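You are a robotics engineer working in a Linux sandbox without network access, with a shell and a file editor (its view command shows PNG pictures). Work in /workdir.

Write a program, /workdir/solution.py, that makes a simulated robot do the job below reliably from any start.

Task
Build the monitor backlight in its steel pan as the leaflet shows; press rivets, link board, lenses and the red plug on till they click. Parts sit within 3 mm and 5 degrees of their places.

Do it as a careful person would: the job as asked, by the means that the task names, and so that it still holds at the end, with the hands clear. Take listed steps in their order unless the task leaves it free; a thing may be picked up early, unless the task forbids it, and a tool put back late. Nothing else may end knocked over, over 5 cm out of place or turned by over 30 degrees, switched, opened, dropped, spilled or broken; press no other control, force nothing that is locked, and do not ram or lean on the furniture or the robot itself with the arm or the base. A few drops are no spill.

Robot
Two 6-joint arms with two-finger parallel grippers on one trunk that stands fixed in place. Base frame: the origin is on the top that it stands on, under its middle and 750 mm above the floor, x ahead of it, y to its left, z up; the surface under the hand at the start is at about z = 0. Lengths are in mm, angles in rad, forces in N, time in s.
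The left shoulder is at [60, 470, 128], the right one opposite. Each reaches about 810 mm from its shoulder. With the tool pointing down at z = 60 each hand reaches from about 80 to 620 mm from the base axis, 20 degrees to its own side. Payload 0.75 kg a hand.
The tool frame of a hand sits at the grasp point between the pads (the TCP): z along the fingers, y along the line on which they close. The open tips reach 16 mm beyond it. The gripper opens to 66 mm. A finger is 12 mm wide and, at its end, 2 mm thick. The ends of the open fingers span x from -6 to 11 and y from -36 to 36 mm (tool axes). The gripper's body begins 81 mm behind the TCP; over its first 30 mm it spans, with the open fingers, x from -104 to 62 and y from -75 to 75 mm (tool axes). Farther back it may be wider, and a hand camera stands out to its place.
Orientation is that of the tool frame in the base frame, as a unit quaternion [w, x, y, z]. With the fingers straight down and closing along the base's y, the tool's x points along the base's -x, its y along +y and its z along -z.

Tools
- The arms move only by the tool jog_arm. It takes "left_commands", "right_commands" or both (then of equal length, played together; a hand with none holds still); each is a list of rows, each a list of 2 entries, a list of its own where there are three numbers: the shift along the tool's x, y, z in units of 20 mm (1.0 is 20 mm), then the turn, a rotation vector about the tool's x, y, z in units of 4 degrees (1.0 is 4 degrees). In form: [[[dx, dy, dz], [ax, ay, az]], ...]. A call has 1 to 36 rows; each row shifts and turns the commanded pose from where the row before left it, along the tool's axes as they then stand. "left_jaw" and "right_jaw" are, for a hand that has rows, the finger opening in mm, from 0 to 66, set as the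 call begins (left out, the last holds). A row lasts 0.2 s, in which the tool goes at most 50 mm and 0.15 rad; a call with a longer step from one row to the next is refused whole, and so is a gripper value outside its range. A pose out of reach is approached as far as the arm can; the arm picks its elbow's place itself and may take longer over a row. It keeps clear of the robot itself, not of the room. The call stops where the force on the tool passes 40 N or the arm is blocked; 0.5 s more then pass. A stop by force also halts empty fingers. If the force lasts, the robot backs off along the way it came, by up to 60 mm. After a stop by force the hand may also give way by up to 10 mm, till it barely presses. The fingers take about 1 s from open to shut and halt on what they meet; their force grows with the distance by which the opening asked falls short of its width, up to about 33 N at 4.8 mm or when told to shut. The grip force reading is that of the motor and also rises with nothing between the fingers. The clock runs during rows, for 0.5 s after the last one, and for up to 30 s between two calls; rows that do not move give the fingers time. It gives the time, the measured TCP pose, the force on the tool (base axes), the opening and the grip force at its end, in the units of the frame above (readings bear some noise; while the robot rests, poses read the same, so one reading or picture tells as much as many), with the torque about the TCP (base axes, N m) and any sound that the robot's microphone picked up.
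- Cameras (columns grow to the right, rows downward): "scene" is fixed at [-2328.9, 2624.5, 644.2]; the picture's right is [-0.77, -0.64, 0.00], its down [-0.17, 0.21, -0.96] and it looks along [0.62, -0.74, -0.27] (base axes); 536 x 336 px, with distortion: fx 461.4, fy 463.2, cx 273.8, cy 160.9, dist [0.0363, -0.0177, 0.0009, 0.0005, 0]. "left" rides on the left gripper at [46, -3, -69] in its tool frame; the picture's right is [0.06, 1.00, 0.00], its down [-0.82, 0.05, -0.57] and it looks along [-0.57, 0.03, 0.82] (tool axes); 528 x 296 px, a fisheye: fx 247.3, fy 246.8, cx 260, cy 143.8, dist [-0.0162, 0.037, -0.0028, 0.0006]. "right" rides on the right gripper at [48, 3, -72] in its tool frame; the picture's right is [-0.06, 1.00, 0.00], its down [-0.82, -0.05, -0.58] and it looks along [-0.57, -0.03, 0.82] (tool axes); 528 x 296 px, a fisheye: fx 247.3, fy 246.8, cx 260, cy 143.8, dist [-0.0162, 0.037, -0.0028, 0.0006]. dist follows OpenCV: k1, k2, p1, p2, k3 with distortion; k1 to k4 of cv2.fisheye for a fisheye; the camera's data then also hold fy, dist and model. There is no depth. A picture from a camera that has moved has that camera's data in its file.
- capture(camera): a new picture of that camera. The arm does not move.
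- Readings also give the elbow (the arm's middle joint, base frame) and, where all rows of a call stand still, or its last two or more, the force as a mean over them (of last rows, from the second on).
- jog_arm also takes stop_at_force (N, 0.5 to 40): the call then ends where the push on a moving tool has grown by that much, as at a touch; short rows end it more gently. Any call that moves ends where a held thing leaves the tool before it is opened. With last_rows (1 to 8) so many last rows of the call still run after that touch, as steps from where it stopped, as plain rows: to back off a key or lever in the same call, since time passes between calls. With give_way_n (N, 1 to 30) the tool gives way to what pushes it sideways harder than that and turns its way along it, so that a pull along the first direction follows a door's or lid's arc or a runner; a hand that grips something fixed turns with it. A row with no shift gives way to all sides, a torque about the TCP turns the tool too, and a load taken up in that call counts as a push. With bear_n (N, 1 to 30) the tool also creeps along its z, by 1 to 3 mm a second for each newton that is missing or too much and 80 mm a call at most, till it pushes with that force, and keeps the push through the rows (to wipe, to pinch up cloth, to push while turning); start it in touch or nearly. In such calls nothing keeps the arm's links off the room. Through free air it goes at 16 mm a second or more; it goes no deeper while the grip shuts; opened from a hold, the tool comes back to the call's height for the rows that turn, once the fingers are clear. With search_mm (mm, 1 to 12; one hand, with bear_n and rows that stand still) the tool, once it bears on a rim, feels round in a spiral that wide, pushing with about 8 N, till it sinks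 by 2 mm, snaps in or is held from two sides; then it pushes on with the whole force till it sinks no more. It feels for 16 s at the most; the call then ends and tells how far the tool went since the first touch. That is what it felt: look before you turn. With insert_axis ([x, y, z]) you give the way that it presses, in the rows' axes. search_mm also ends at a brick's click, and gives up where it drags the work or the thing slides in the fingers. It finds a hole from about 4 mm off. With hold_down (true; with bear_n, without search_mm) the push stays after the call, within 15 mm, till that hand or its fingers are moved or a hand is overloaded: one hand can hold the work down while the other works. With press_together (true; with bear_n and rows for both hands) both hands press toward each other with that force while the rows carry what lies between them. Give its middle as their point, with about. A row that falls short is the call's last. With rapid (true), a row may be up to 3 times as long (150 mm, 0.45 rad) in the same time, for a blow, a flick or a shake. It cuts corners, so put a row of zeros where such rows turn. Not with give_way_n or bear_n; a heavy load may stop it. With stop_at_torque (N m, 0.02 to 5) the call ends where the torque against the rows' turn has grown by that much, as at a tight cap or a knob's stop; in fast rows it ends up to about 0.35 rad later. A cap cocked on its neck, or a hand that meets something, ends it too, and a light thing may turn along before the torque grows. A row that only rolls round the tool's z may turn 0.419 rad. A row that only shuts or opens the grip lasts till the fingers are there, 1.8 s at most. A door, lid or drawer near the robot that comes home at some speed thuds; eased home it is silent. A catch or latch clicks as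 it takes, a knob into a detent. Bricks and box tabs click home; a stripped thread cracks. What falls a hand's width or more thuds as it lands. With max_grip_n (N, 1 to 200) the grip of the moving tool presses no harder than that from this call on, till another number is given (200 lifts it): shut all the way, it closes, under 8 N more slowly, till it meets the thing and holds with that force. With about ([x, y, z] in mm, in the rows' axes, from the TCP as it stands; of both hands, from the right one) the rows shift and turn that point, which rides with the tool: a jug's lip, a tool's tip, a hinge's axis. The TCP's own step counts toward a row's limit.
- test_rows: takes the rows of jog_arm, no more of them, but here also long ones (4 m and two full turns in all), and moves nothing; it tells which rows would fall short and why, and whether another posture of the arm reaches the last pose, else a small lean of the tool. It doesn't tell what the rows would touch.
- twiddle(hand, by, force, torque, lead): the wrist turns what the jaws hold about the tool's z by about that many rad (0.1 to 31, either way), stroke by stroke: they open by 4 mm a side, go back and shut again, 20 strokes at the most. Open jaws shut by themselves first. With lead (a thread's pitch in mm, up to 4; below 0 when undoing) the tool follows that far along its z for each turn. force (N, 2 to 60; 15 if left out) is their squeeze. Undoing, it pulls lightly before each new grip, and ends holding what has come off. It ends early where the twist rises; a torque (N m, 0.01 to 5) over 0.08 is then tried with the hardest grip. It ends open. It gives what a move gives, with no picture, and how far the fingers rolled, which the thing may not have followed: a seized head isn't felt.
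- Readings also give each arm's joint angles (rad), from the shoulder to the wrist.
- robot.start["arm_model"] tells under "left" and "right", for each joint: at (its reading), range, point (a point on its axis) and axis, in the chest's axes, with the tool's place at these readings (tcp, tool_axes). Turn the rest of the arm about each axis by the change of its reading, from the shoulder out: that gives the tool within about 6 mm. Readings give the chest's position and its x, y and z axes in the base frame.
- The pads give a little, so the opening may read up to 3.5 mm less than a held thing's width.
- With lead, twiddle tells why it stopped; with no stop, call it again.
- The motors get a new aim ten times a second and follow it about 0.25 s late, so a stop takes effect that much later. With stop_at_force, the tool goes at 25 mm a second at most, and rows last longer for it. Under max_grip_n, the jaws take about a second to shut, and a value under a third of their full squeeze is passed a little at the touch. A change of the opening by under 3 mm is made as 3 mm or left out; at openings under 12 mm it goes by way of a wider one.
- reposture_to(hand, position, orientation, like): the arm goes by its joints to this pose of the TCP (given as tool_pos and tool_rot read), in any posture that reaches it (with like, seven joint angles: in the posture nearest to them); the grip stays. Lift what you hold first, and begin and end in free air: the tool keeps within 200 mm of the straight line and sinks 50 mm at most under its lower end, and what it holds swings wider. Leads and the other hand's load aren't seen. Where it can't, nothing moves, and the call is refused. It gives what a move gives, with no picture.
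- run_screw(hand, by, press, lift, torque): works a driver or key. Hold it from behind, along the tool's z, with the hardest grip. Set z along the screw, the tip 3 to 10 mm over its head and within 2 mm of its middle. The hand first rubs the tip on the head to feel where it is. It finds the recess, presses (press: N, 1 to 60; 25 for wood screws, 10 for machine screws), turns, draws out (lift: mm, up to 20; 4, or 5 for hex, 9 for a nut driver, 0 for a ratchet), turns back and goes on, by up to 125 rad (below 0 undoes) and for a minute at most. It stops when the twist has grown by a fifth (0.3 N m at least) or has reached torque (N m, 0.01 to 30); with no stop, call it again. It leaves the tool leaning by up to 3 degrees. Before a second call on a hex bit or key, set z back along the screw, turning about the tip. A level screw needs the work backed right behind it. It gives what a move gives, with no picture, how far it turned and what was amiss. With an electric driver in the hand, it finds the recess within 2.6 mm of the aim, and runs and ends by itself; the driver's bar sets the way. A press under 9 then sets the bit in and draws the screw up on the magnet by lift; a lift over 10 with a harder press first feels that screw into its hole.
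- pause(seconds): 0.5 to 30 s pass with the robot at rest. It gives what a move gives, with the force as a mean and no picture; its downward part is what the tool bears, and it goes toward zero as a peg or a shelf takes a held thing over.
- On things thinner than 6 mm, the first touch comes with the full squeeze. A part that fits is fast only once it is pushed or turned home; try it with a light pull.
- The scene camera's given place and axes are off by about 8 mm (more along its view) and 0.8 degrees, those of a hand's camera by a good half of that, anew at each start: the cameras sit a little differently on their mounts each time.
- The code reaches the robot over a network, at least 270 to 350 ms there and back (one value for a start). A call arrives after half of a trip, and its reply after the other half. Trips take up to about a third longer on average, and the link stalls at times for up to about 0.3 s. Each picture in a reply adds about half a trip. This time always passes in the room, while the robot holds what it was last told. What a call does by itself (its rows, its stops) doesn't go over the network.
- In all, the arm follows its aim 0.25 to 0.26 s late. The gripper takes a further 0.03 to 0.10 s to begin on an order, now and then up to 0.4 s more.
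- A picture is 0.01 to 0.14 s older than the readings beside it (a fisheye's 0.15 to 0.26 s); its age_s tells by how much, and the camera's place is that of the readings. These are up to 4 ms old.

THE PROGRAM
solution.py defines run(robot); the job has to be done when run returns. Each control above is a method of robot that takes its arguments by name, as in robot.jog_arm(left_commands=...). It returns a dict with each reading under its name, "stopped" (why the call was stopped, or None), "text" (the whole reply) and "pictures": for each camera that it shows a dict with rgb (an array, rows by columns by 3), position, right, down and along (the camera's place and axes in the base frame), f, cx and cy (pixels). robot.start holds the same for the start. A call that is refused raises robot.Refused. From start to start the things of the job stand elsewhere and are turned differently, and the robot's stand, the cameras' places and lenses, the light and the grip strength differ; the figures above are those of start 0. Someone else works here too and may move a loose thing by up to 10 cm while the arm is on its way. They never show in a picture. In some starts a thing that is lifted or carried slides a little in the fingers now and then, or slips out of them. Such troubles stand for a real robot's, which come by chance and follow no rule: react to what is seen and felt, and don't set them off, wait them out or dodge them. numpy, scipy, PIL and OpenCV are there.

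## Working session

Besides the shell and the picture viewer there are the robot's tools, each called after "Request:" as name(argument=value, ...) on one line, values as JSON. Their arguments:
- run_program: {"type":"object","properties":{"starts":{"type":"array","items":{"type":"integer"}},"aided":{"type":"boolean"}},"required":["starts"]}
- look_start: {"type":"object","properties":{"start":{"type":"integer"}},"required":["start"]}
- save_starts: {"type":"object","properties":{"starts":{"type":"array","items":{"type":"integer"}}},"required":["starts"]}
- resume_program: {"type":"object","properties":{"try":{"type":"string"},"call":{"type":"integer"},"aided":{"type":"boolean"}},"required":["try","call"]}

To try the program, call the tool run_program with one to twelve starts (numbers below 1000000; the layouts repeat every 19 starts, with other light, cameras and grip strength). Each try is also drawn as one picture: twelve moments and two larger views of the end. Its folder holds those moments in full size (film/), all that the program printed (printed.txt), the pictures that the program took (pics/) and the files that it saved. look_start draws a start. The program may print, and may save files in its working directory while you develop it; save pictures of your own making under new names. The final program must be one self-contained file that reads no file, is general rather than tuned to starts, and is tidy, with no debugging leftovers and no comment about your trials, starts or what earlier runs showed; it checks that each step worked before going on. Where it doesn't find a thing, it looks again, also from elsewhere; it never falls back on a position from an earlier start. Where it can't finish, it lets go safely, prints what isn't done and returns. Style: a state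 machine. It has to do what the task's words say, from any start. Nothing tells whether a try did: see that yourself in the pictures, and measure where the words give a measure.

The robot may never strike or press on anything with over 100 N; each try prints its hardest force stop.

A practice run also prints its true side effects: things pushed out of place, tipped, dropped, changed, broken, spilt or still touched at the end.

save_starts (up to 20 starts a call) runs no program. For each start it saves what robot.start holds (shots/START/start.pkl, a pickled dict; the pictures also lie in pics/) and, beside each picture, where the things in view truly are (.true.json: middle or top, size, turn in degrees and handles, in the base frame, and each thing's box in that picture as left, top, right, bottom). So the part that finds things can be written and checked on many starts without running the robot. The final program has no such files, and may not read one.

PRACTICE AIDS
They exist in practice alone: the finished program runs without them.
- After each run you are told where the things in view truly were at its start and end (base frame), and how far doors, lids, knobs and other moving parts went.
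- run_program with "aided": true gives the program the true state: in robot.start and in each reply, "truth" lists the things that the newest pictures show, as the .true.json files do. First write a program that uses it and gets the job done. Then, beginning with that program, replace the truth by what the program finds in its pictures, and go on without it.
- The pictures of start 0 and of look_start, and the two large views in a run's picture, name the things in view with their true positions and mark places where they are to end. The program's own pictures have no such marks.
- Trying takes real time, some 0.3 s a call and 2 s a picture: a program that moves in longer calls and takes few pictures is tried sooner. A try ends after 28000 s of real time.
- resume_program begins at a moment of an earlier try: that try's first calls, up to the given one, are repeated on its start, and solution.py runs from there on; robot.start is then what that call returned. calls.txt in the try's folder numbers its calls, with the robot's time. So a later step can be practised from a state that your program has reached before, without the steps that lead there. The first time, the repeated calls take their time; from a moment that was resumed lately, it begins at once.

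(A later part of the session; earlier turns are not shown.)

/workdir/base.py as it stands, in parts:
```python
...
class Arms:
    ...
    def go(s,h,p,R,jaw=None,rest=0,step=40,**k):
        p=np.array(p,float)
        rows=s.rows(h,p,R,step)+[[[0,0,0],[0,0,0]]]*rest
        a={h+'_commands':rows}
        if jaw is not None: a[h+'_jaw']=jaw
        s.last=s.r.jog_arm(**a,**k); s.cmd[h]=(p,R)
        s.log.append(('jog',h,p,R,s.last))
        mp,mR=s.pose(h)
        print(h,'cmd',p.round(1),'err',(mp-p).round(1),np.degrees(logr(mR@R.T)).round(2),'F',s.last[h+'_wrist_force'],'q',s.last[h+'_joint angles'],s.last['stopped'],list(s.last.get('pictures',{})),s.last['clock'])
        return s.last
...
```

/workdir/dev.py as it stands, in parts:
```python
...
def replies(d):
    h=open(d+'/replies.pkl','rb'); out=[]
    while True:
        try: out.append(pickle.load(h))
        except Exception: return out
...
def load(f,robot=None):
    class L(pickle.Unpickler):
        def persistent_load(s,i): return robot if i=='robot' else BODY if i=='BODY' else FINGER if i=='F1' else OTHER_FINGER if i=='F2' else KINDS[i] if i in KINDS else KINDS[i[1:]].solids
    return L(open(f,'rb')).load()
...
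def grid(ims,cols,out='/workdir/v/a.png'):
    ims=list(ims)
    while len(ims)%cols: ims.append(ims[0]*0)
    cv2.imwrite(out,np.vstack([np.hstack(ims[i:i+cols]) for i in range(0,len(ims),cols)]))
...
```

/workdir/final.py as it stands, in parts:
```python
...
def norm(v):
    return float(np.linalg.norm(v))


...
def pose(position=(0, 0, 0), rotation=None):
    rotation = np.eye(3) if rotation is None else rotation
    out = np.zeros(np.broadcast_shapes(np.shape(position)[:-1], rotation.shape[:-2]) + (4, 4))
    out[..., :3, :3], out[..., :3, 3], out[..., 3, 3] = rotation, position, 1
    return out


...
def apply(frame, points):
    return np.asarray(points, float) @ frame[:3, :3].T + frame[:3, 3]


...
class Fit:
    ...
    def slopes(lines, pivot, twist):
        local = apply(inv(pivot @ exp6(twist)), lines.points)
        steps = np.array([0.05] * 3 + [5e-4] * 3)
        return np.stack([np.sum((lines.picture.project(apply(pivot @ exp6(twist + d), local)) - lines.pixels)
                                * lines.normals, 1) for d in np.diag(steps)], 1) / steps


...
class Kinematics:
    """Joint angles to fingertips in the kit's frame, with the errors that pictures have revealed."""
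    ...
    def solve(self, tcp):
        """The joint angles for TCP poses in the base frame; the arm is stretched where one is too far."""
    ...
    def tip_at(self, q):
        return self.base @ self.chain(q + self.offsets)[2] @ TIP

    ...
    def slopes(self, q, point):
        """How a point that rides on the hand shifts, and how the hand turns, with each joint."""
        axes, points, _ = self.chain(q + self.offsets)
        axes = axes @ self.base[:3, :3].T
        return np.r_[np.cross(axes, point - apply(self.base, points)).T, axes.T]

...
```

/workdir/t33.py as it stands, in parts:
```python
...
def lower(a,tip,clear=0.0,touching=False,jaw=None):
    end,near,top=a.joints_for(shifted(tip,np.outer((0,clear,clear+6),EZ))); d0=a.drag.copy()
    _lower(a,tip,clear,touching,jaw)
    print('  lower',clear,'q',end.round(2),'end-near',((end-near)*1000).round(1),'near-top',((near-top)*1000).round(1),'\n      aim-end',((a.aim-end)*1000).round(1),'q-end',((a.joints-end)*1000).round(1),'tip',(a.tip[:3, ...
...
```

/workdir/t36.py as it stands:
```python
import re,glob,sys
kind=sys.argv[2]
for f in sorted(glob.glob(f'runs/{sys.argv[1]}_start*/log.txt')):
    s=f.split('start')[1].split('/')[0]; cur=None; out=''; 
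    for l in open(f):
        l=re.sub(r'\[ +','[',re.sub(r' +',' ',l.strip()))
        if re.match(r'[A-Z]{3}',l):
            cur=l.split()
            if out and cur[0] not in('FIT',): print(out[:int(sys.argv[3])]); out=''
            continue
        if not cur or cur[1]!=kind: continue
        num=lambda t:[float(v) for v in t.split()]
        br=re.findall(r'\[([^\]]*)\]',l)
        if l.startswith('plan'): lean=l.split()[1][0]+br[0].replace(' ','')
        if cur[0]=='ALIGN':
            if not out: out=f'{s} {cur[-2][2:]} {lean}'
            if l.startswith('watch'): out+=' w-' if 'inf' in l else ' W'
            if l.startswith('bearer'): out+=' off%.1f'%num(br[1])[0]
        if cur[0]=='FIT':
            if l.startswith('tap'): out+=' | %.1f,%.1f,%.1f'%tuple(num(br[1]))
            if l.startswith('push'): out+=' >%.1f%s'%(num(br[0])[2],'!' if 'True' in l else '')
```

```bash
cd /workdir; python3 t36.py 029 lens 130 | awk '{print}' | head -70
```

```text
57 463 l-42,-50 off0.1 | 0.3,-0.6,0.8 >-0.9!
57 490 r-14,-10 off0.4 | -0.2,0.9,0.2 >-0.9!
57 515 r1,10 off-0.2 | 0.1,-0.0,0.4 >-0.1 >-0.4 >-0.2 >-0.5
57 607 r-3,0 off0.4 | 0.5,0.5,1.1 >-0.4!
57 640 r22,40 off0.1 | 0.5,0.5,8.8 >8.7 | -0.6,-1.2,8.5 >8.4 | 1.0,-1.0,8.7 >8.6 | 0.3,0.1,8.8 >8.6 | -1.0,-0.2,8.7 >8.6
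57 666 r22,40 w- off0.2 | 1.2,-0.1,9.2 >9.1 | -0.1,-0.4,9.0 >8.9 | -0.0,-0.5,9.0 >8.9 | 0.2,0.8,8.8 >8.7 | -0.8,-0.4,9.0 >8.9
57 691 r22,40 w- off-0.0
57 720 r-17,-30 off0.2 | -0.1,0.5,0.5 >-2.0 >-3.7!
57 746 r23,-20 off0.4 | 0.4,0.2,0.8 >-0.2 >-0.4 >-0.2 >-0.6!
62 271 r-10,-10 off0.1 | 0.0,0.8,1.7 >-0.6!
62 296 r-6,0 off-0.2 | 2.1,-1.6,1.6 >1.5 >0.5 >0.2 >-1.2
62 327 l5,0 off0.7 | 0.2,-0.6,2.0 >0.7 >-0.2!
62 355 r-6,0 off-0.2 | 2.0,-2.5,1.2 >0.5 >-0.7 >-0.8 >-2.5
62 386 l-2,-10 off0.5 | 0.9,0.2,0.8 >-0.3 >-1.4!
62 414 r-6,0 off0.6 | -0.3,1.6,0.9 >-1.1!
62 443 r32,-10 off0.7 | 1.1,1.3,2.5 >2.0 >0.9 >0.9 >-0.1
62 510 r-2,0 off0.6 | -0.1,0.2,0.8 >-0.1 >-0.8!
65 209 l-9,-10 off0.4 | 0.3,-0.8,2.7 >2.7 | 0.3,-0.6,1.8 >1.7 >-0.6 >-0.5 >-0.6
65 279 r-20,-20 off0.7 | -0.1,0.3,1.3 >0.7 >-0.4!
65 305 r-14,-10 off-0.5 | 0.4,0.2,1.2 >0.3 >-0.5!
65 331 r-8,0 off0.1 | 2.9,-1.9,2.2 >1.8 >1.2 >1.1 >0.0
65 362 l38,-50 off0.2 | 3.1,-2.1,6.5 >6.4 | -1.5,1.4,3.0 >3.0 | -1.0,-0.7,3.3 >3.2 | -0.0,0.5,3.6 >3.2 | 0.9,-0.1,4.5 >3.0
65 387 l38,-50 w- off0.2 | 1.6,0.4,4.8 >2.5 | -1.1,0.7,2.7 >2.6 | -1.1,-0.3,3.2 >2.5 | 0.7,-1.2,4.4 >2.5 | 1.1,0.5,3.8 >2.4
65 412 l38,-50 w- off0.4 | -0.5,-0.6,3.0 >2.5 | -0.3,0.8,2.4 >2.3 | 1.1,-0.1,3.9 >2.2 | -1.4,-0.7,2.4 >2.5 | 1.1,1.2,3.3 >2.2
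65 437 l38,-50
65 460 l-3,10 off-0.1 | -0.7,-0.2,-0.1 >-0.6 >-0.6 >-0.6 >-0.7
65 511 r30,20 off0.5
65 539 r-24,10 off0.5 | 0.8,0.4,3.0 >2.8 | 0.9,-2.3,1.0 >0.9 >-0.2 >-0.2 >-0.5
65 583 r-4,-40 off-0.1 | 0.8,-0.5,3.5 >2.6 | -0.8,0.5,1.1 >-0.3!
66 269 r-41,-30 off-0.1 | 1.4,0.7,1.6 >-0.2!
66 294 r22,30 off-0.0 | 0.6,0.7,1.4 >-0.5 >-1.1!
66 321 r-26,-20 off-0.2 | 0.1,1.8,2.7 >2.4 | 0.0,-0.4,1.2 >0.5 >-1.0!
66 351 r-20,-10 off0.4 | -0.4,1.3,0.5 >-0.9!
66 399 r-30,-30 off-0.1 | -0.1,0.5,1.2 >0.4 >-0.8!
66 428 r-10,0 off0.3 | 3.5,-1.5,1.6 >0.7 >-0.7 >-0.6 >-1.0
66 503 r39,-50 off0.3 | 0.7,-0.8,1.6 >0.2!
68 419 r12,20 off0.3 | -0.6,0.8,-0.7 >-1.5 >-1.6 >-1.5 >-1.9
68 463 r-17,-10 off0.7 | 3.8,0.4,1.4 >1.2 >0.9 >0.9 >-0.9
68 511 l14,0 off0.4 | 0.2,-0.1,1.2 >0.1 >-1.1!
68 539 r-17,-10 off-0.2 | 0.7,0.4,0.5 >-1.2!
68 564 r-11,0 off0.4 | 3.4,-2.5,2.1 >0.9 >0.1 >0.0 >-2.3
68 615 l-2,-20 off-0.1 | 0.6,-0.6,0.8 >0.5 >0.5 >0.6 >0.4
68 657 r-9,0 off0.2 | -0.1,-0.3,0.4 >-2.2 >-4.4 >-4.3 >-4.5
68 697 r-5,-10 off-0.2 | 1.5,0.3,5.5 >5.4 | -0.9,1.3,5.3 >5.1 | -1.5,-0.8,3.6 >1.9!
75 335 l-7,0 off0.2 | 0.3,-0.3,0.6 >-0.9 >-1.9!
75 363 r-22,-20 off0.0 | -0.7,0.6,1.0 >-0.1!
75 388 r14,20 off0.3 | -0.2,-0.6,-0.1 >-1.2!
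75 415 l-2,0 off-0.1 | 0.5,-0.3,1.1 >0.3 >-0.7!
75 443 r23,40 off-0.2 | 2.1,-0.3,7.7 >7.8 | 1.1,-2.1,7.5 >7.6 | 1.2,-2.0,7.5 >7.6 | 0.8,-1.6,7.5 >7.5 | 1.4,-0.4,7.6 >7.6
75 469 r23,40 w- off0.1
75 498 r-23,20 off-0.0 | -0.2,0.3,1.2 >-0.9!
75 523 r-4,0 off0.5 | -1.4,-0.2,0.9 >-0.8!
```

```bash
cd /workdir; sed -n 1,400p src/b_vision.py
```

```text
from a_math import *
# ---------------------------------------------------------------- seeing: solids, rays, edges

# Typical colour of a lit surface (red, green, blue) and how much its brightness may vary.
PAINTS = {
    "any": (130, 120, 110, 0.9), "table": (180, 172, 168, 0.25), "board": (62, 61, 67, 0.2),
    "steel": (150, 154, 160, 0.3), "cream": (228, 215, 198, 0.2), "white": (238, 226, 214, 0.15),
    "brass": (190, 150, 75, 0.4), "yellow": (235, 190, 90, 0.2), "hole": (35, 33, 33, 0.7),
    "pink": (215, 148, 155, 0.25), "green": (52, 112, 50, 0.3), "red": (195, 52, 42, 0.25),
    "lens": (155, 168, 176, 0.25), "black": (30, 29, 28, 0.35), "finger": (32, 30, 27, 0.35),
    "line": (190, 188, 188, 0.3),
}
PAINT_NAMES = list(PAINTS)
TO_YUV = np.array([[0.33, 0.42, 0.25], [0.6, -0.6, 0.0], [0.3, 0.3, -0.6]])
PAINT_RGB = np.array([p[:3] for p in PAINTS.values()], float)
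PAINT_YUV = PAINT_RGB @ TO_YUV.T
PAINT_SPREAD = np.array([p[3] for p in PAINTS.values()])


class Solid:
    """A convex body. Faces that meet at a shallow angle count as one smooth surface."""

    def __init__(self, points, paint, tracked=True):
        self.points, self.paint = np.array(points, float), PAINT_NAMES.index(paint)
        hull = ConvexHull(self.points)
        key = np.round(hull.equations * [300, 300, 300, 20] + 0.137).astype(int)
        _, first, plane_of = np.unique(key, axis=0, return_index=True, return_inverse=True)
        self.planes, plane_of = hull.equations[first], plane_of.ravel()
        self.edges = np.array([[*np.delete(tri, k), plane_of[i], plane_of[j]]
                               for i, tri in enumerate(hull.simplices)
                               for k, j in enumerate(hull.neighbors[i])
                               if i < j and plane_of[i] != plane_of[j]])
        a, b = self.edges[:, 2], self.edges[:, 3]
        self.sharp = np.sum(self.planes[a, :3] * self.planes[b, :3], 1) < 0.8
        links = coo_matrix((np.ones((~self.sharp).sum()), (a[~self.sharp], b[~self.sharp])),
                           shape=(len(first),) * 2)
        self.surface = connected_components(links, directed=False)[1]
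        self.centre = (self.points.min(0) + self.points.max(0)) / 2
        self.radius = np.linalg.norm(self.points - self.centre, axis=1).max()
        self.tracked = tracked

    def distance(self, points):
        """About how far outside of it the points are."""
        return (points @ self.planes[:, :3].T + self.planes[:, 3]).max(-1)


def box(xs, ys, zs, paint, tracked=True):
    return Solid([(x, y, z) for x in xs for y in ys for z in zs], paint, tracked)


def lathe(x, y, outline, paint, tracked=True, sides=20):
    """An upright body of revolution; outline lists (radius, height)."""
    turn = (np.arange(sides) + 0.5) * 2 * np.pi / sides
    grow = 1 + (np.pi / sides) ** 2 / 3
    return Solid([(x + grow * r * np.cos(t), y + grow * r * np.sin(t), z) for r, z in outline for t in turn],
                 paint, tracked)


def peg(x, y, radius, low, high, paint, tracked=True):
    return lathe(x, y, [(radius, low), (radius, high)], paint, tracked)


class Picture:
    """A fisheye picture; frame is the camera's pose in the frame that things are given in."""

    def __init__(self, data):
        self.focal = np.array([data["f"], data.get("fy", data["f"])], float)
        self.centre = np.array([data["cx"], data["cy"]], float)
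        self.dist = np.array(data["dist"], float)[:4]
        self.rgb = np.array(data["rgb"], np.float32)
        self.yuv = self.rgb @ TO_YUV.T.astype(np.float32)
        self.size = np.array(self.rgb.shape[1::-1])
        self.frame = np.eye(4)
        self.own = []           # (solids, pose in the camera) of the fingers and what they hold
        self.hiding = []        # (solids, pose) of the other hand
        self.blur = 1.0

    def tint(self, factors):
        self.rgb = self.rgb * np.float32(factors)
        self.yuv = self.rgb @ TO_YUV.T.astype(np.float32)

    def bend(self, angle):
        t, k = angle * angle, self.dist
        return angle * (1 + t * (k[0] + t * (k[1] + t * (k[2] + t * k[3]))))

    def project(self, points):
        local = apply(inv(self.frame), points)
        off = np.hypot(local[..., 0], local[..., 1]) + 1e-9
        angle = np.minimum(np.arctan2(off, local[..., 2]), 1.6)
        return local[..., :2] * (self.bend(angle) / off)[..., None] * self.focal + self.centre

    def rays(self, pixels):
        flat = (np.asarray(pixels, float) - self.centre) / self.focal
        off = np.hypot(flat[..., 0], flat[..., 1]) + 1e-9
        table = np.linspace(0, 1.6, 400)
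        angle = np.interp(off, self.bend(table), table)
        local = np.concatenate([flat * (np.sin(angle) / off)[..., None], np.cos(angle)[..., None]], -1)
        return local @ self.frame[:3, :3].T

    def on_level(self, pixels, height):
        """Where these pixels' rays meet a level plane."""
        rays, eye = self.rays(pixels), self.frame[:3, 3]
        return eye + rays * ((height - eye[2]) / np.minimum(rays[..., 2], -1e-3))[..., None]

    def inside(self, pixels, margin=2.0):
        return (np.all((pixels > margin) & (pixels < self.size - 1 - margin), -1)
                & (np.linalg.norm(pixels - self.centre, axis=-1) < 1.08 * self.focal[0] - margin))

    def sample(self, pixels, image=None):
        pixels = np.asarray(pixels, np.float32)
        return cv2.remap(self.yuv if image is None else image, pixels[..., 0], pixels[..., 1],
                         cv2.INTER_LINEAR, borderMode=cv2.BORDER_REPLICATE)

    def grid(self, step):
        """Evenly spread pixels, rows by columns."""
        return np.stack(np.meshgrid(*(np.arange(step // 2, n, step) for n in self.size)), -1).astype(float)

    def balance(self, things):
        """Takes out the camera's brightness and colour cast, by the board and the table."""
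        pixels = self.grid(9).reshape(-1, 2)
        pixels = pixels[self.inside(pixels)]
        near, _, paint, up = cast(self.frame[:3, 3], self.rays(pixels), things + self.riders())
        seen, ratios = self.sample(pixels[None], self.rgb)[0], []
        for name, share in (("board", 1), ("table", 3)):
            mine = (paint == PAINT_NAMES.index(name)) & (up > 0.9) & (near > 1 / 450)
            ratios.append((np.array(PAINTS[name][:3]) / (seen[mine] + 1))[::share])
        ratios = np.vstack(ratios)
        if len(ratios) < 30:
            return None
        level = ratios.mean(1, keepdims=True)
        factors = np.median(ratios / level, 0) * np.median(level)
        self.tint(factors)
        return factors

    def riders(self):
        return [(solids, self.frame @ place) for solids, place in self.own] + self.hiding


def cast(eye, rays, things):
    """For each ray the nearest surface: 1/distance, a number for the surface, its paint, its normal's z."""
    rays = np.ascontiguousarray(rays, np.float32)
    near = np.zeros(len(rays), np.float32)
    label, paint, up = np.zeros(len(rays), int), np.zeros(len(rays), int), np.ones(len(rays))
    for number, (solids, place) in enumerate(things):
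        origin = apply(inv(place), eye)
        local = (place[:3, :3].T.astype(np.float32) @ rays.T)
        for count, solid in enumerate(solids):
            to = solid.centre - origin
            reach = to @ to - solid.radius ** 2
            some = (np.flatnonzero(to.astype(np.float32) @ local > np.sqrt(reach)) if reach > 0
                    else np.arange(len(rays)))
            height = solid.planes[:, :3] @ origin + solid.planes[:, 3]
            front = height > 0
            if not len(some) or not front.any():
                continue
            slopes = (-solid.planes[:, :3] / np.where(np.abs(height) < 1e-6, -1e-6, height)[:, None])
            part = local[:, some]
            entries = slopes[front].astype(np.float32) @ part
            entry = entries.min(0)
            hit = (entry > near[some]) & (entry >= (slopes[~front].astype(np.float32) @ part).max(0))
            plane = np.flatnonzero(front)[entries[:, hit].argmin(0)]
            some = some[hit]
            near[some], paint[some] = entry[hit], solid.paint
            label[some] = (number + 1) * 100000 + count * 100 + solid.surface[plane] % 100
            up[some] = solid.planes[plane, :3] @ place[2, :3]
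    return near, label, paint, up


def edge_points(picture, things, spacing):
    """Points along the sharp edges and outlines of the things, with the edges' directions."""
    eye, found = picture.frame[:3, 3], []
    for number, (solids, place) in enumerate(things):
        origin = apply(inv(place), eye)
        for count, solid in enumerate(solids):
            if solid.tracked:
                front = solid.planes[:, :3] @ origin + solid.planes[:, 3] > 0
                a, b = front[solid.edges[:, 2]], front[solid.edges[:, 3]]
                ends = solid.edges[(a != b) | (a & solid.sharp), :2]
                found.append(np.c_[apply(place, solid.points[ends]).reshape(-1, 6), ends,
                                   np.full((len(ends), 2), (number, count))])
    found = np.vstack(found)
    start, step = found[:, :3], found[:, 3:6] - found[:, :3]
    length = np.linalg.norm(step, axis=1)
    foot = np.clip(np.sum((eye - start) * step, 1) / length ** 2, 0, 1)
    share = length * picture.focal[0] / np.linalg.norm(start + foot[:, None] * step - eye, axis=1) / spacing
    share = np.minimum(share, 70)
    total = np.r_[0, np.cumsum(share)]
    marks = np.arange(0.5, total[-1])
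    edge = np.searchsorted(total, marks) - 1
    along = (marks - total[edge]) / share[edge]
    return start[edge] + along[:, None] * step[edge], unit(step[edge]), np.c_[found[edge, 6:], along]


class Profiles:
    """Short lines across the expected edges, each with how well the picture fits at every shift."""
    HALF, FINE, RUNS = 4, 3, 6

    def __init__(self, picture, moving, fixed, reach, spacing, most, coarse=1):
        eye, things = picture.frame[:3, 3], list(moving) + list(fixed) + picture.riders()
        points, directions, source = edge_points(picture, moving, spacing)
        pixels = picture.project(points)
        tangent = picture.project(points + 0.2 * directions) - pixels
        distance = np.linalg.norm(points - eye, axis=1)
        keep = np.flatnonzero(picture.inside(pixels, self.HALF * coarse)
                              & (np.linalg.norm(tangent, axis=1) * distance > 0.04 * picture.focal[0]))
        near = cast(eye, unit(points[keep] - eye), things)[0]
        keep = keep[near * (distance[keep] - 0.6) < 1]
        keep = keep[np.linspace(0, len(keep) - 1, min(most, len(keep))).astype(int)]
        self.picture, self.points, self.pixels, self.source = picture, points[keep], pixels[keep], source[keep]
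        tangent = unit(tangent[keep])
        self.normals = tangent[:, ::-1] * [1, -1]
        self.shifts = np.arange(-2 * reach, 2 * reach + 1) * 0.5 * coarse
        self.cost = np.zeros((0, len(self.shifts)))
        if len(keep):
            self.compare(things, tangent, reach, coarse)

    def compare(self, things, tangent, reach, coarse):
        picture, count, half = self.picture, len(self.points), self.HALF
        fine = (np.arange(-(half + 2) * self.FINE, (half + 2) * self.FINE) + 0.5) / self.FINE
        lines = self.pixels[:, None] + coarse * fine[:, None] * self.normals[:, None]
        _, label, paint, up = (v.reshape(count, -1) for v in
                               cast(picture.frame[:3, 3], picture.rays(lines).reshape(-1, 3), things))
        run = np.c_[np.zeros(count, int), np.cumsum(label[:, 1:] != label[:, :-1], 1)]
        member = np.minimum(run, self.RUNS - 1)[..., None] == np.arange(self.RUNS)
        blur = picture.blur if coarse == 1 else np.hypot(picture.blur / coarse, 0.6)
        kernel = np.exp(-0.5 * ((np.arange(-half, half + 1)[:, None] - fine) / blur) ** 2)
        mix = (kernel / kernel.sum(1, keepdims=True)) @ member
        rows, first = np.arange(count)[:, None], member.argmax(1)
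        paint, side = paint[rows, first], np.clip(1 - up[rows, first], 0, 1) * (paint[rows, first] > 0)
        colour = PAINT_YUV[paint] * (1 - 0.4 * side)[..., None]
        spread = PAINT_SPREAD[paint] + 0.25 * side
        image = picture.yuv if coarse == 1 else cv2.GaussianBlur(picture.yuv, (0, 0), 0.6 * coarse)
        steps = np.arange(-2 * (half + reach), 2 * (half + reach) + 1) * 0.5 * coarse
        lines = self.pixels[:, None] + steps[:, None] * self.normals[:, None]
        seen = sum(picture.sample(lines + k * coarse * tangent[:, None], image) for k in (-1, 0, 1)) / 3
        window = np.arange(len(self.shifts)) + 2 * np.arange(2 * half + 1)[:, None]
        level = np.maximum(seen[:, window[:, 2 * reach], 0].mean(1), 20)
        slope = np.linspace(-1, 1, 2 * half + 1)
        misfit = 0
        for channel in range(3):
            mean = (mix @ colour[..., channel, None])
            own = spread * np.abs(colour[..., channel]) + (4 + 0.07 * colour[..., 0] if channel else 3)
            tint = (mix @ colour[..., 0, None]) * (0.1 if channel else 0)
            noise = (1.2 + 0.012 * level)[:, None, None] ** 2
            cover = ((mix * own[:, None] ** 2) @ mix.transpose(0, 2, 1) + 0.1 * mean * mean.transpose(0, 2, 1)
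                     + tint * tint.transpose(0, 2, 1) + noise * (np.eye(len(slope)) + np.outer(slope, slope)))
            miss = seen[:, window, channel] - mean
            misfit = misfit + np.sum(miss * np.linalg.solve(cover, miss), 1)
        self.misfit = misfit
        self.cost = 5.0 * np.log1p(misfit / 12)
        self.cost -= self.cost.min(1, keepdims=True)

    def measure(self, expected, leeway):
        """Each line's edge position near the expected one, and how much it is to be trusted."""
        shifts, rows = self.shifts, np.arange(len(self.cost))
        pull = self.cost + 0.5 * ((shifts - expected[:, None]) / leeway) ** 2
        best = np.clip(pull.argmin(1), 1, len(shifts) - 2)
        for _ in range(2):
            best = np.clip(best + np.stack([self.cost[rows, best + k] for k in (-1, 0, 1)]).argmin(0) - 1,
                           1, len(shifts) - 2)
        a, b, c = (self.misfit[rows, best + k] for k in (-1, 0, 1))
        step, bend = shifts[1] - shifts[0], np.maximum(a - 2 * b + c, 1e-6)
        found = shifts[best] + step * np.clip(0.5 * (a - c) / bend, -1, 1)
        variance = step ** 2 * ((12 + b) / (5 * bend) + 0.2)
        weight = 1 / variance / (1 + (found - expected) ** 2 / (leeway ** 2 + variance)) ** 2
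        return found, weight * (b <= np.minimum(a, c)) / (1 + 0.3 * self.cost[rows, best] + (b / 120) ** 2)


class Fit:
    """Moves things rigidly till their edges lie on those in the pictures.

    The motion is a twist in the frame pivot; sigma says how far each part of it may be expected to go.
    Results: motion (to be applied from the left), spread (of the twist) and support (0 to 1).
    """

    def __init__(self, pictures, moving, fixed, pivot, sigma, stages, spacing=3.0, most=500):
        twist, prior = np.zeros(6), np.diag(1 / np.array(sigma, float) ** 2)
        self.support, self.count, information = 0.0, 0, prior
        for coarse, reach in stages:
            motion = pivot @ exp6(twist) @ inv(pivot)
            placed = [(solids, motion @ place) for solids, place in moving]
            self.lines = [Profiles(p, placed, fixed, reach, spacing * coarse, most, coarse) for p in pictures]
            self.lines = [lines for lines in self.lines if len(lines.points)]
            if not self.lines:
                break
            slopes = [self.slopes(lines, pivot, twist) for lines in self.lines]
            joined, change = np.vstack(slopes), np.zeros(6)
            for leeway in np.geomspace(0.6 * reach, 0.45, 3 + reach) * coarse:
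                found, weight = np.hstack([lines.measure(s @ change, leeway) for lines, s in zip(self.lines, slopes)])
                weight = weight / (1 + len(weight) / 100)
                information = joined.T @ (joined * weight[:, None]) + prior
                change = np.linalg.solve(information, joined.T @ (weight * found) - prior @ twist)
            twist = twist + change
            self.found, self.weight, self.miss = found, weight, found - joined @ change
            self.count = len(found)
            self.support = float(np.mean((np.abs(self.miss) < 0.8 * coarse)
                                         & (weight * (1 + len(weight) / 100) * coarse ** 2 > 0.8)))
        self.twist, self.motion = twist, pivot @ exp6(twist) @ inv(pivot)
        self.cover = np.linalg.inv(information)
        self.spread = np.sqrt(np.diag(self.cover))

    @staticmethod
    def slopes(lines, pivot, twist):
        local = apply(inv(pivot @ exp6(twist)), lines.points)
        steps = np.array([0.05] * 3 + [5e-4] * 3)
        return np.stack([np.sum((lines.picture.project(apply(pivot @ exp6(twist + d), local)) - lines.pixels)
                                * lines.normals, 1) for d in np.diag(steps)], 1) / steps
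```

```bash
cd /workdir; cat t33.py; for e in 62:296 66:428 68:463 57:640; do s=${e%:*}; n=${e#*:}; awk -v a="^ALIGN lens n=$n " '$0~a{f=1} f{print; if(/^(CHECK|ALIGN)/&&c++>0){getline;print;getline;print;exit}}' runs/029_start$s/log.txt | sed -e 's/  */ /g; s/\[ /[/g' | cut -c1-120 | tr '\n' '|'; echo; echo; done
```

```text
from dev import *
import contextlib
_learn=Arm.learn; _lower=Arm.lower
def lower(a,tip,clear=0.0,touching=False,jaw=None):
    end,near,top=a.joints_for(shifted(tip,np.outer((0,clear,clear+6),EZ))); d0=a.drag.copy()
    _lower(a,tip,clear,touching,jaw)
    print('  lower',clear,'q',end.round(2),'end-near',((end-near)*1000).round(1),'near-top',((near-top)*1000).round(1),'\n      aim-end',((a.aim-end)*1000).round(1),'q-end',((a.joints-end)*1000).round(1),'tip',(a.tip[:3,3]-tip[:3,3]).round(1),'F',a.reading('wrist_force'),'\n      drag',(d0[:6]*1000).round(1),d0[6].round(1),(d0[7:]*1000).round(1))
Arm.lower=lower
replay(sys.argv[1],int(sys.argv[2]) if len(sys.argv)>2 else 1)
ALIGN lens n=296 t=583.5| load (0, 0, 0) 0.6 67 [-0.98 0.33 0.21] [0.02 3.89 0.03] [0.18 0.06 0.27]| load (3, 0, 0) 0.46 76 [-0.4 1.26 0.24] [0.14 0.99 0.64] [0.17 0.11 0.33]| load (-3, 0, 0) 0.72 65 [1.51 0.23 0.51] [-0.06 6.76 -0.16] [0.17 0.07 0.28]| load (0, 3, 0) 0.67 66 [-2.18 0.38 -0.41] [-0.03 -2.54 0.05] [0.25 0.08 0.27]| load (0, 0, 3) 0.7 64 [-1.07 0.21 0.02] [0.02 1.45 -0.02] [0.18 0.06 0.31]| load (0, 0, -3) 0.58 71 [-0.67 0.67 0.19] [0.02 -2.03 0.04] [0.19 0.07 0.29]| load (0, 1, 7) 0.73 63 [-1.33 0.21 -0.42] [0.08 -9.46 -0.08] [0.18 0.07 0.32]| load (0, 1, -7) 0.57 60 [-1.13 0.78 -0.3 ] [0.02 3.05 0.05] [0.21 0.08 0.32]| pan 0.83 500 [-0.04 0.02 -0.01] [-0.23 -0.33 0.21]| bearer 0.89 291 [0.14 -0.02 -0. ] off [-0.18 0.27 0.01]| hand [0.09] [2.44]| belief [-32.3 46.8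 30.3] tilt 15 truth [-1.7 -0.8 1.7] 6 cpu 0.5|FIT lens n=301 t=592.0| tap [0. 0.] [2.09 -1.57 1.63]| push 16 [2.02 -1.46 1.54] False| push 23 [2.31 -1.63 0.53] False| push 13 [2.38 -1.71 0.22] False| push 32 [2.36 -1.86 -1.19] False|CHECK lens n=311 t=612.0| after 0.26 62 [0.08 0.11 -0.12] False| belief [-34.2 46.1 23.2] tilt 0 truth [1.2 -3.1 1.8] 9 cpu 0.2|

ALIGN lens n=428 t=802.5| load (0, 0, 0) 0.45 69 [-0.25 -0.05 -0.15] [0.01 3.58 0.07] [0.22 0.08 0.32]| load (3, 0, 0) 0.38 73 [-2.77 -0.05 -0.57] [-0. 4.44 -0.05] [0.23 0.11 0.33]| load (-3, 0, 0) 0.25 71 [-1.52 0.11 -0.28] [-0.07 0.9 -0.03] [0.27 0.1 0.34]| load (0, 3, 0) 0.45 60 [-1.8 0.24 -0.45] [-0.06 -1.64 0.22] [0.26 0.1 0.34]| load (0, 0, 3) 0.41 73 [-0.25 -0.12 -0.26] [-0.02 0.25 -0.05] [0.21 0.08 0.33]| load (0, 0, -3) 0.39 72 [-0.27 0.2 -0.07] [0.03 1.69 0.2 ] [0.23 0.09 0.34]| load (0, 1, 7) 0.38 71 [-0.87 -0.17 -0.42] [-0. -5.56 -0.24] [0.23 0.09 0.34]| load (0, 1, -7) 0.44 45 [-1.28 0.42 -0.34] [-0.01 1.51 0.35] [0.27 0.09 0.35]| pan 0.86 500 [0.01 -0.08 -0.02] [0.26 -0.22 0.17]| bearer 0.91 76 [-0.03 0.7 -0.01] off [0.32 0.36 0.06]| hand [0.] [2.09]| belief [-34.1 -59.6 25.9] tilt 4 truth [-0.9 -0.4 2.1] 12 cpu 0.4|FIT lens n=433 t=810.1| tap [0. 0.] [3.51 -1.51 1.58]| push 16 [3.29 -1.79 0.7 ] False| push 23 [2.93 -2.16 -0.74] False| push 13 [2.64 -2.62 -0.63] False| push 32 [2.46 -2.47 -1.01] False|CHECK lens n=443 t=829.1| after 0.12 57 [0.17 0.37 0. ] False| belief [-33.6 -57.8 23.2] tilt 0 truth [1.6 -5.2 1.8] 14 cpu 0.2|

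ALIGN lens n=463 t=866.6| load (0, 0, 0) 0.68 71 [-0.84 0.04 0.04] [-0.22 4.64 0.17] [0.16 0.06 0.29]| pan 0.81 500 [-0.42 0.46 -0.3 ] [-0.25 -0.15 0.32]| bearer 0.79 95 [-0.06 -0.06 -0.03] off [0.69 -0.43 -0.03]| hand [0.05] [2.31]| belief [-32.9 45.3 31.3] tilt 5 truth [-0.1 -0.3 0.7] 7 cpu 0.3|FIT lens n=468 t=874.1| tap [0. 0.] [3.82 0.4 1.44]| push 16 [3.53 0.46 1.23] False| push 23 [3.43 0.52 0.92] False| push 13 [3.46 0.34 0.91] False| push 32 [3.13 -0.21 -0.9 ] False|CHECK lens n=478 t=892.7| after 0.33 63 [-0.38 0.33 -0.11] False| belief [-33.5 45.4 23.3] tilt 0 truth [4.5 -0.4 1.7] 15 cpu 0.2|

ALIGN lens n=640 t=1235.5| load (0, 0, 0) 0.68 72 [-0.34 -0.13 -0.31] [-0.02 -4.94 0.13] [0.18 0.08 0.34]| pan 0.85 393 [0.06 -0.17 -0.07] [0.01 0.01 0.01]| bearer 0.75 69 [0.09 -0.69 0. ] off [0.12 -0.5 0.07]| hand [inf] [1.86]| belief [35.3 -58.1 33. ] tilt 5 truth [-1.3 1.1 -1. ] 53 cpu 0.3|FIT lens n=646 t=1251.0| tap [0. 0.] [0.53 0.5 8.81]| push 16 [0.65 0.45 8.73] False| tap [-0.4 -0.4] [-0.61 -1.25 8.52]| push 16 [-0.52 -1.25 8.4 ] False| tap [-0.6 0.4] [1. -0.99 8.7 ]| push 16 [1.01 -0.94 8.6 ] False| tap [-1. 0.8] [0.32 0.11 8.75]| push 16 [0.34 0.17 8.56] False| tap [-1.6 1. ] [-0.99 -0.17 8.69]| push 16 [-0.89 -0.17 8.61] False|ALIGN lens n=666 t=1281.1| watch inf -28.51 4.3 150 [-0.39 -0.77 -0.5 ] 0.5| load (0, 0, 0) 0.7 74 [0.36 0.07 -0.09] [-0.13 -0.61 -0.53] [0.18 0.08 0.33]|
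```

```bash
cd /workdir; python3 t33.py runs/029_start68/ck463_ALIGN.pkl 2 2>&1 | grep -A2 "  lower" ; python3 t33.py runs/029_start66/ck428_ALIGN.pkl 2 2>&1 | grep -A2 "  lower"; python3 t33.py runs/029_start62/ck355_ALIGN.pkl 2 2>&1 | grep -A2 "  lower"; cat t34.py
```

```text
  lower 0.0 q [ 1.14  0.68  1.16  0.02  1.1  -0.03] end-near [0. 0. 0. 0. 0. 0.] near-top [  0.    6.1   9.6   0.1 -15.7  -0.1] 
      aim-end [ 4.9 -8.7 -1.7  3.2 -3.   5.8] q-end [ 1.   2.9 -0.6 -3.3  2.4 -1.1] tip [-0.2 -0.6 -1.5] F [1.7, 1.5, 1.9] 
      drag [5.  2.  4.9 2.2 2.7 5.9] 5.1 [-0.3 -0.1  0.5  2.4  2.1 -0.1]
--
  lower 5.9 q [ 1.14  0.63  1.3   0.02  0.93 -0.03] end-near [  0.    7.3   7.7   0.1 -15.   -0.1] near-top [  0.    7.2   8.3   0.1 -15.5  -0.1] 
      aim-end [ 4.4 -9.9 -2.3  4.7 -4.   6.5] q-end [-5.1 -1.  -2.8 -2.4 -4.7  1.4] tip [3.8 0.4 1.7] F [1.9, 3.1, 6.5] 
      drag [5.  2.  5.  2.3 2.8 6. ] 5.2 [-0.6 -1.4 -0.4  2.7  0.7  0.6]
  lower 0.0 q [ 0.99  0.73  1.06  0.09  1.34 -0.08] end-near [0. 0. 0. 0. 0. 0.] near-top [  0.1   5.5  10.3   0.  -15.8  -0.1] 
      aim-end [ 4.8 -7.2 -2.8  1.8 -1.   5.3] q-end [ 0.7  8.9  6.5 -2.2 -5.  -4.2] tip [-0.7 -1.5 -6.7] F [3.4, 4.7, 1.0] 
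      drag [5.3 2.9 5.5 1.3 2.6 4.9] 5.7 [-0.2  3.1 -2.3  1.   2.8  1. ]
--
  lower 5.9 q [ 0.99  0.68  1.17  0.09  1.21 -0.09] end-near [  0.1   6.6   8.5   0.1 -15.1  -0.1] near-top [  0.1   6.4   9.2   0.1 -15.6  -0.1] 
      aim-end [  4.7 -10.5  -8.1   2.5   3.9   7. ] q-end [-7.  -0.8 -4.8 -0.3  4.5  4.1] tip [ 3.5 -1.5  1.9] F [2.2, 0.6, 6.1] 
      drag [5.3 2.6 5.5 1.3 2.6 4.9] 5.7 [-0.2 -1.6 -7.1  1.3  7.6  2.3]
  lower 0.0 q [1.06 0.69 1.13 0.02 1.33 0.01] end-near [0. 0. 0. 0. 0. 0.] near-top [  0.1   6.    9.8   0.  -15.8  -0. ] 
      aim-end [ 3.9 -8.9 -3.   0.6  1.3  5.3] q-end [-1.5  2.8 -7.3 -3.9  7.1  0.6] tip [ 1.6 -0.5  0.7] F [0.1, 1.3, 3.2] 
      drag [4.8 4.3 5.4 1.1 2.9 5.9] 6.3 [-0.9 -0.7 -0.7 -0.6  4.7 -0.8]
--
  lower 5.9 q [1.06 0.68 1.17 0.02 1.28 0.01] end-near [  0.1   6.5   8.6   0.  -15.1  -0.1] near-top [  0.1   6.3   9.3   0.  -15.6  -0.1] 
      aim-end [  5.  -10.4   1.6   2.6  -3.2   5.5] q-end [-4.6 -4.5  3.  -2.6  3.8 -4.4] tip [ 2.  -2.5  1.5] F [1.9, 1.5, 11.2] 
      drag [4.9 4.3 5.5 1.2 3.  5.9] 6.2 [ 0.4 -2.3  4.   1.4 -0.5 -0.5]
from dev import *
import re
D=[]
for d in sorted(glob.glob('runs/02[89]_start*')):
    if not os.path.exists(d+'/replies.pkl'): continue
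    R=replies(d); st=[(int(m.group(2)),m.group(1)) for m in re.finditer(r'^([A-Z_]+) .*n=(\d+)',open(d+'/log.txt').read(),re.M)]
    K={s:Kinematics(s) for s in ('left','right')}
    def tcp(p,q): w,x,y,z=q; return pose(p,Rotation.from_quat([x,y,z,w]).as_matrix())
    for i,(n,name,k,r) in enumerate(R[:-1]):
        n2,name2,k2,r2=R[i+1]
        if name=='reposture_to' and name2=='jog_arm' and k['hand']+'_commands' in k2 and not r2['stopped']:
            s=k['hand']; rows=k2[s+'_commands']
            if max(norm(a) for a,b in rows)*20>4.1: continue
            A=tcp(k['position'],k['orientation']); a0=K[s].solve(A)
            for a,b in rows: A=A@pose(np.array(a)*20,rot(np.array(b)*4*DEG))
            q=lambda r:K[s].solve(tcp(r[s+'_tool_pos'],r[s+'_tool_rot']))
            state=[b for a,b in st if a<n][-1]
            D.append(dict(run=d[-2:],n=n,side=s,state=state,rows=len(rows),a0=a0,a1=K[s].solve(A),qb=q(R[i-1][3]) if s+'_tool_pos' in R[i-1][3] else q(r),q0=q(r),q1=q(r2),t=r2['clock']-r['clock']))
pickle.dump(D,open('/tmp/low.pkl','wb')); print(len(D))
for e in [e for e in D if e['run']=='72' and e['side']=='right' and e['state'] in('GRASP','ALIGN')][:22]:
    j=[1,2,4]; print(e['n'],e['state'][0],e['rows'],'q',e['q1'][j].round(2),'daim',((e['a1']-e['a0'])[j]*1e3).round(),'dq',((e['q1']-e['q0'])[j]*1e3).round(),'lagb',((e['a0']-e['qb'])[j]*1e3).round(),'lag0',((e['a0']-e['q0'])[j]*1e3).round(),'lag1',((e['a1']-e['q1'])[j]*1e3).round())
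```

```bash
cd /workdir; cat > t37.py <<'E'
from dev import *
# every lower(): lag at top (with the way each joint last went) and at the end
D=[]
def tcp(p,q): w,x,y,z=q; return pose(p,Rotation.from_quat([x,y,z,w]).as_matrix())
for d in sorted(glob.glob('runs/029_start*')):
    R=replies(d); K={s:Kinematics(s) for s in ('left','right')}; last={}
    import re
    st=[(int(m.group(2)),m.group(1)) for m in re.finditer(r'^([A-Z_]+) .*n=(\d+)',open(d+'/log.txt').read(),re.M)]
    for i,(n,name,k,r) in enumerate(R[:-1]):
        n2,name2,k2,r2=R[i+1]; n0,name0,k0,r0=R[i-1]
        if name=='reposture_to' and name2=='jog_arm' and k['hand']+'_commands' in k2 and not r2['stopped'] and name0=='jog_arm':
            s=k['hand']; rows=k2[s+'_commands']; kk=K[s]
            if max(norm(a) for a,b in rows)*20>4.1 or s+'_commands' not in k0: continue
            A=tcp(k['position'],k['orientation']); path=[A]
            for a,b in rows: path.append(path[-1]@pose(np.array(a)*20,rot(np.array(b)*4*DEG)))
            back=[A]
            for a,b in k0[s+'_commands'][::-1]: back.append(back[-1]@inv(pose(np.array(a)*20,rot(np.array(b)*4*DEG))))
            q=lambda r:kk.solve(tcp(r[s+'_tool_pos'],r[s+'_tool_rot']))
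            j=i-2
            while s+'_tool_pos' not in R[j][3]: j-=1
            q1=q(r2); G=kk.slopes(q1,apply(kk.tip_at(q1),(0,0,-95)))[2]; Z=kk.slopes(q1,kk.tip_at(q1)[:3,3])[2]
            D.append(dict(run=d[-2:],n=n,side=s,state=[b for a,b in st if a<n][-1],before=kk.solve(np.array(back[::-1])),aims=kk.solve(np.array(path)),qa=q(R[j][3]),qb=q(r0),q0=q(r),q1=q1,G=G,Z=Z,F=r2[s+'_wrist_force']))
pickle.dump(D,open('/tmp/low2.pkl','wb')); print(len(D))
E
python3 t37.py; cat > t38.py <<'E'
from dev import *
D=pickle.load(open('/tmp/low2.pkl','rb'))
for j in range(6):
    print('joint',j+1)
    out=[]
    for run in sorted({e['run'] for e in D}):
      for side in ('left','right'):
        X,Y=[],[]
        for e in D:
            if e['run']!=run or e['side']!=side: continue
            g=e['G'][j]/STIFFNESS[j]*1000
            d0=e['qb'][j]-e['qa'][j]; da=e['before'][-1,j]-e['before'][-2,j]
            if len(e['before'])<=3 and abs(d0)>.004 and d0*da>0: X.append([np.sign(d0),g,1]); Y.append((e['aims'][0,j]-e['q0'][j])*1e3)
            d1=e['q1'][j]-e['q0'][j]; da=e['aims'][-1,j]-e['aims'][0,j]
            if abs(d1)>.003 and d1*da>0 and e['state'] not in('FIT','PRESS'): X.append([np.sign(d1),g,1]); Y.append((e['aims'][-1,j]-e['q1'][j])*1e3)
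        X,Y=np.array(X),np.array(Y)
        if len(Y)<15 or min((X[:,0]>0).sum(),(X[:,0]<0).sum())<4: continue
        X=X[:,[0,1] if j in(1,2,4) else [0,2]]
        c=np.linalg.lstsq(X,Y,rcond=None)[0]; r=Y-X@c
        out.append(f"{run}{side[0]} {c[0]:.1f},{c[1]:.1f}~{r.std():.1f}")
    print(' ',' | '.join(out))
E
python3 t38.py
```

```text
1051
joint 1
  57l 4.8,-0.1~1.2 | 57r 5.4,0.1~1.5 | 60l 3.0,0.7~1.5 | 62l 4.6,-0.1~2.0 | 62r 4.7,-0.0~1.8 | 65l 5.5,0.0~1.9 | 65r 3.9,0.2~1.8 | 66l 3.9,0.5~1.4 | 66r 4.7,-0.1~1.5 | 68l 3.6,-0.1~1.3 | 68r 5.0,-0.2~1.8 | 71l 3.8,0.4~1.2 | 71r 3.6,0.1~1.7 | 72l 3.7,0.2~1.2 | 72r 5.3,0.3~1.0 | 73l 4.0,0.2~1.3 | 73r 5.6,0.2~1.2 | 74l 4.0,-0.2~1.8 | 74r 4.0,0.5~1.2 | 75l 5.2,0.0~1.5 | 75r 3.6,0.5~1.6
joint 2
  73r 11.8,10.9~2.4
joint 3
  57l 5.8,7.6~5.3 | 57r 5.8,7.6~4.9 | 62l 7.8,9.4~3.1 | 62r 6.2,6.9~3.5 | 65l 5.1,7.9~3.0 | 65r 6.4,8.4~3.0 | 66l 6.1,8.4~5.1 | 66r 4.8,6.4~4.9 | 68l 7.4,9.6~4.7 | 68r 6.5,7.4~3.3 | 71l 6.2,8.1~3.6 | 71r 6.5,7.5~3.8 | 72l 4.7,7.3~6.2 | 72r 6.8,7.7~3.4 | 73r 5.5,7.7~3.5 | 74l 7.4,9.5~3.3 | 74r 4.0,6.6~4.8 | 75l 6.8,7.5~2.7 | 75r 6.9,8.3~3.4
joint 4
  57l 2.8,-0.4~4.0 | 57r 2.7,-0.1~4.3 | 60l 2.0,0.8~1.6 | 62l 1.9,-0.6~2.3 | 62r 2.0,0.8~3.3 | 64l 0.5,-0.3~4.6 | 65l 3.0,0.1~3.9 | 65r 3.0,-0.4~4.7 | 66l 4.9,1.7~10.1 | 66r 2.1,-0.6~5.0 | 68l 1.9,-0.0~2.8 | 68r 2.3,0.4~3.6 | 71l 2.1,-0.2~2.4 | 71r 1.4,-0.5~3.0 | 72l 1.8,-0.2~3.9 | 72r 3.2,-0.2~4.3 | 73l 2.7,-1.9~3.4 | 73r 3.3,0.4~4.4 | 74l 2.4,1.4~3.1 | 74r 2.0,0.1~3.5 | 75l 1.4,1.3~3.6 | 75r 2.0,0.5~3.9
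joint 5
  57l 0.5,3.5~4.9 | 57r 1.3,5.3~4.1 | 62r 1.6,3.5~3.5 | 65l 0.9,4.3~3.8 | 65r 1.0,0.9~3.9 | 66l 0.1,1.2~4.0 | 66r 0.8,3.5~4.1 | 68l 1.1,4.8~4.1 | 68r 2.0,2.7~3.7 | 71l 1.6,-0.4~3.4 | 71r 1.6,3.1~3.7 | 72l 0.0,4.3~3.9 | 72r 0.9,2.1~3.4 | 73r 1.4,4.0~3.1 | 74r 0.4,3.0~4.3 | 75l 0.7,3.1~3.1 | 75r 1.9,4.1~3.4
joint 6
  57l 5.9,-0.8~4.0 | 57r 3.5,-0.4~3.9 | 60l 5.7,0.2~2.7 | 62l 3.6,-0.0~3.7 | 62r 5.8,-0.3~4.1 | 64l 4.7,0.6~5.4 | 65l 5.0,0.5~3.9 | 65r 4.7,0.3~4.5 | 66l 5.7,-0.1~8.5 | 66r 3.5,0.1~4.7 | 68l 4.2,-0.3~2.9 | 68r 4.7,-0.1~3.9 | 71l 4.5,0.6~2.9 | 71r 5.4,-0.9~3.3 | 72l 4.6,0.2~3.9 | 72r 5.0,0.3~3.4 | 73l 4.1,0.9~4.2 | 73r 4.7,-0.3~3.3 | 74l 4.2,0.3~3.7 | 74r 4.6,-0.0~3.4 | 75l 4.3,1.0~3.5 | 75r 3.5,0.3~3.3
```

```bash
cd /workdir; cat > t39.py <<'E'
from dev import *
import re
# every free-air call within a few calls of an anchor: path of aims, joints before and after
D=[]
def tcp(p,q): w,x,y,z=q; return pose(p,Rotation.from_quat([x,y,z,w]).as_matrix())
for d in sorted(glob.glob('runs/029_start*')):
    R=replies(d); K={s:Kinematics(s) for s in ('left','right')}
    st=[(int(m.group(2)),m.group(1)) for m in re.finditer(r'^([A-Z_]+) .*n=(\d+)',open(d+'/log.txt').read(),re.M)]
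    for s in K:
        kk=K[s]; A=None; age=0; q=None; calls=[]
        for n,name,k,r in R:
            if s+'_tool_pos' not in r: continue
            qn=kk.solve(tcp(r[s+'_tool_pos'],r[s+'_tool_rot']))
            if name=='reposture_to' and k['hand']==s:
                A=tcp(k['position'],k['orientation']); age=0; path=[A]
            elif name=='jog_arm' and s+'_commands' in k and A is not None:
                path=[A]; age+=1
                for a,b in k[s+'_commands']: path.append(path[-1]@pose(np.array(a)*20,rot(np.array(b)*4*DEG)))
                A=path[-1]
            else: q=qn; continue
            if r['stopped']: A=None
            elif q is not None:
                G=kk.slopes(qn,apply(kk.tip_at(qn),(0,0,-95)))[2]
                D.append(dict(run=d[-2:],side=s,n=n,name=name,age=age,state=([b for a,b in st if a<n] or ['C'])[-1],aims=kk.solve(np.array(path)),q0=q,q1=qn,G=G,z=kk.tip_at(qn)[2,3],F=r[s+'_wrist_force'],jaw=k.get(s+'_jaw')))
            q=qn
pickle.dump(D,open('/tmp/all.pkl','wb')); print(len(D))
E
python3 t39.py; cat > t40.py <<'E'
from dev import *
import matplotlib; matplotlib.use('Agg'); import matplotlib.pyplot as P
D=pickle.load(open('/tmp/all.pkl','rb'))
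fig,ax=P.subplots(2,3,figsize=(13,8))
for c,(run,side) in enumerate((('57','right'),('68','right'),('75','left'))):
  for r,j in enumerate((1,2)):
    for e in D:
        if e['run']!=run or e['side']!=side or e['age']>3 or e['name']!='jog_arm': continue
        d=e['q1'][j]-e['q0'][j]; da=e['aims'][-1,j]-e['aims'][max(-3,-len(e['aims'])),j]
        if abs(d)<.004 or d*da<=0 or abs(da)<.004 or (e['state'] in('FIT','PRESS') and d>0): continue
        ax[r,c].plot(e['G'][j],(e['aims'][-1,j]-e['q1'][j])*1e3,('r' if d>0 else 'b')+('.' if e['age']==1 else '+'))
    ax[r,c].grid(); ax[r,c].set_ylim(-45,20); ax[r,c].set_title(f'{run}{side} q{j+1}')
P.tight_layout(); P.savefig('v/a.png',dpi=80)
E
python3 t40.py
```

```text
6532Traceback (most recent call last):
  File "/workdir/t40.py", line 2, in <module>
    import matplotlib; matplotlib.use('Agg'); import matplotlib.pyplot as P
    ^^^^^^^^^^^^^^^^^
ModuleNotFoundError: No module named 'matplotlib'
```

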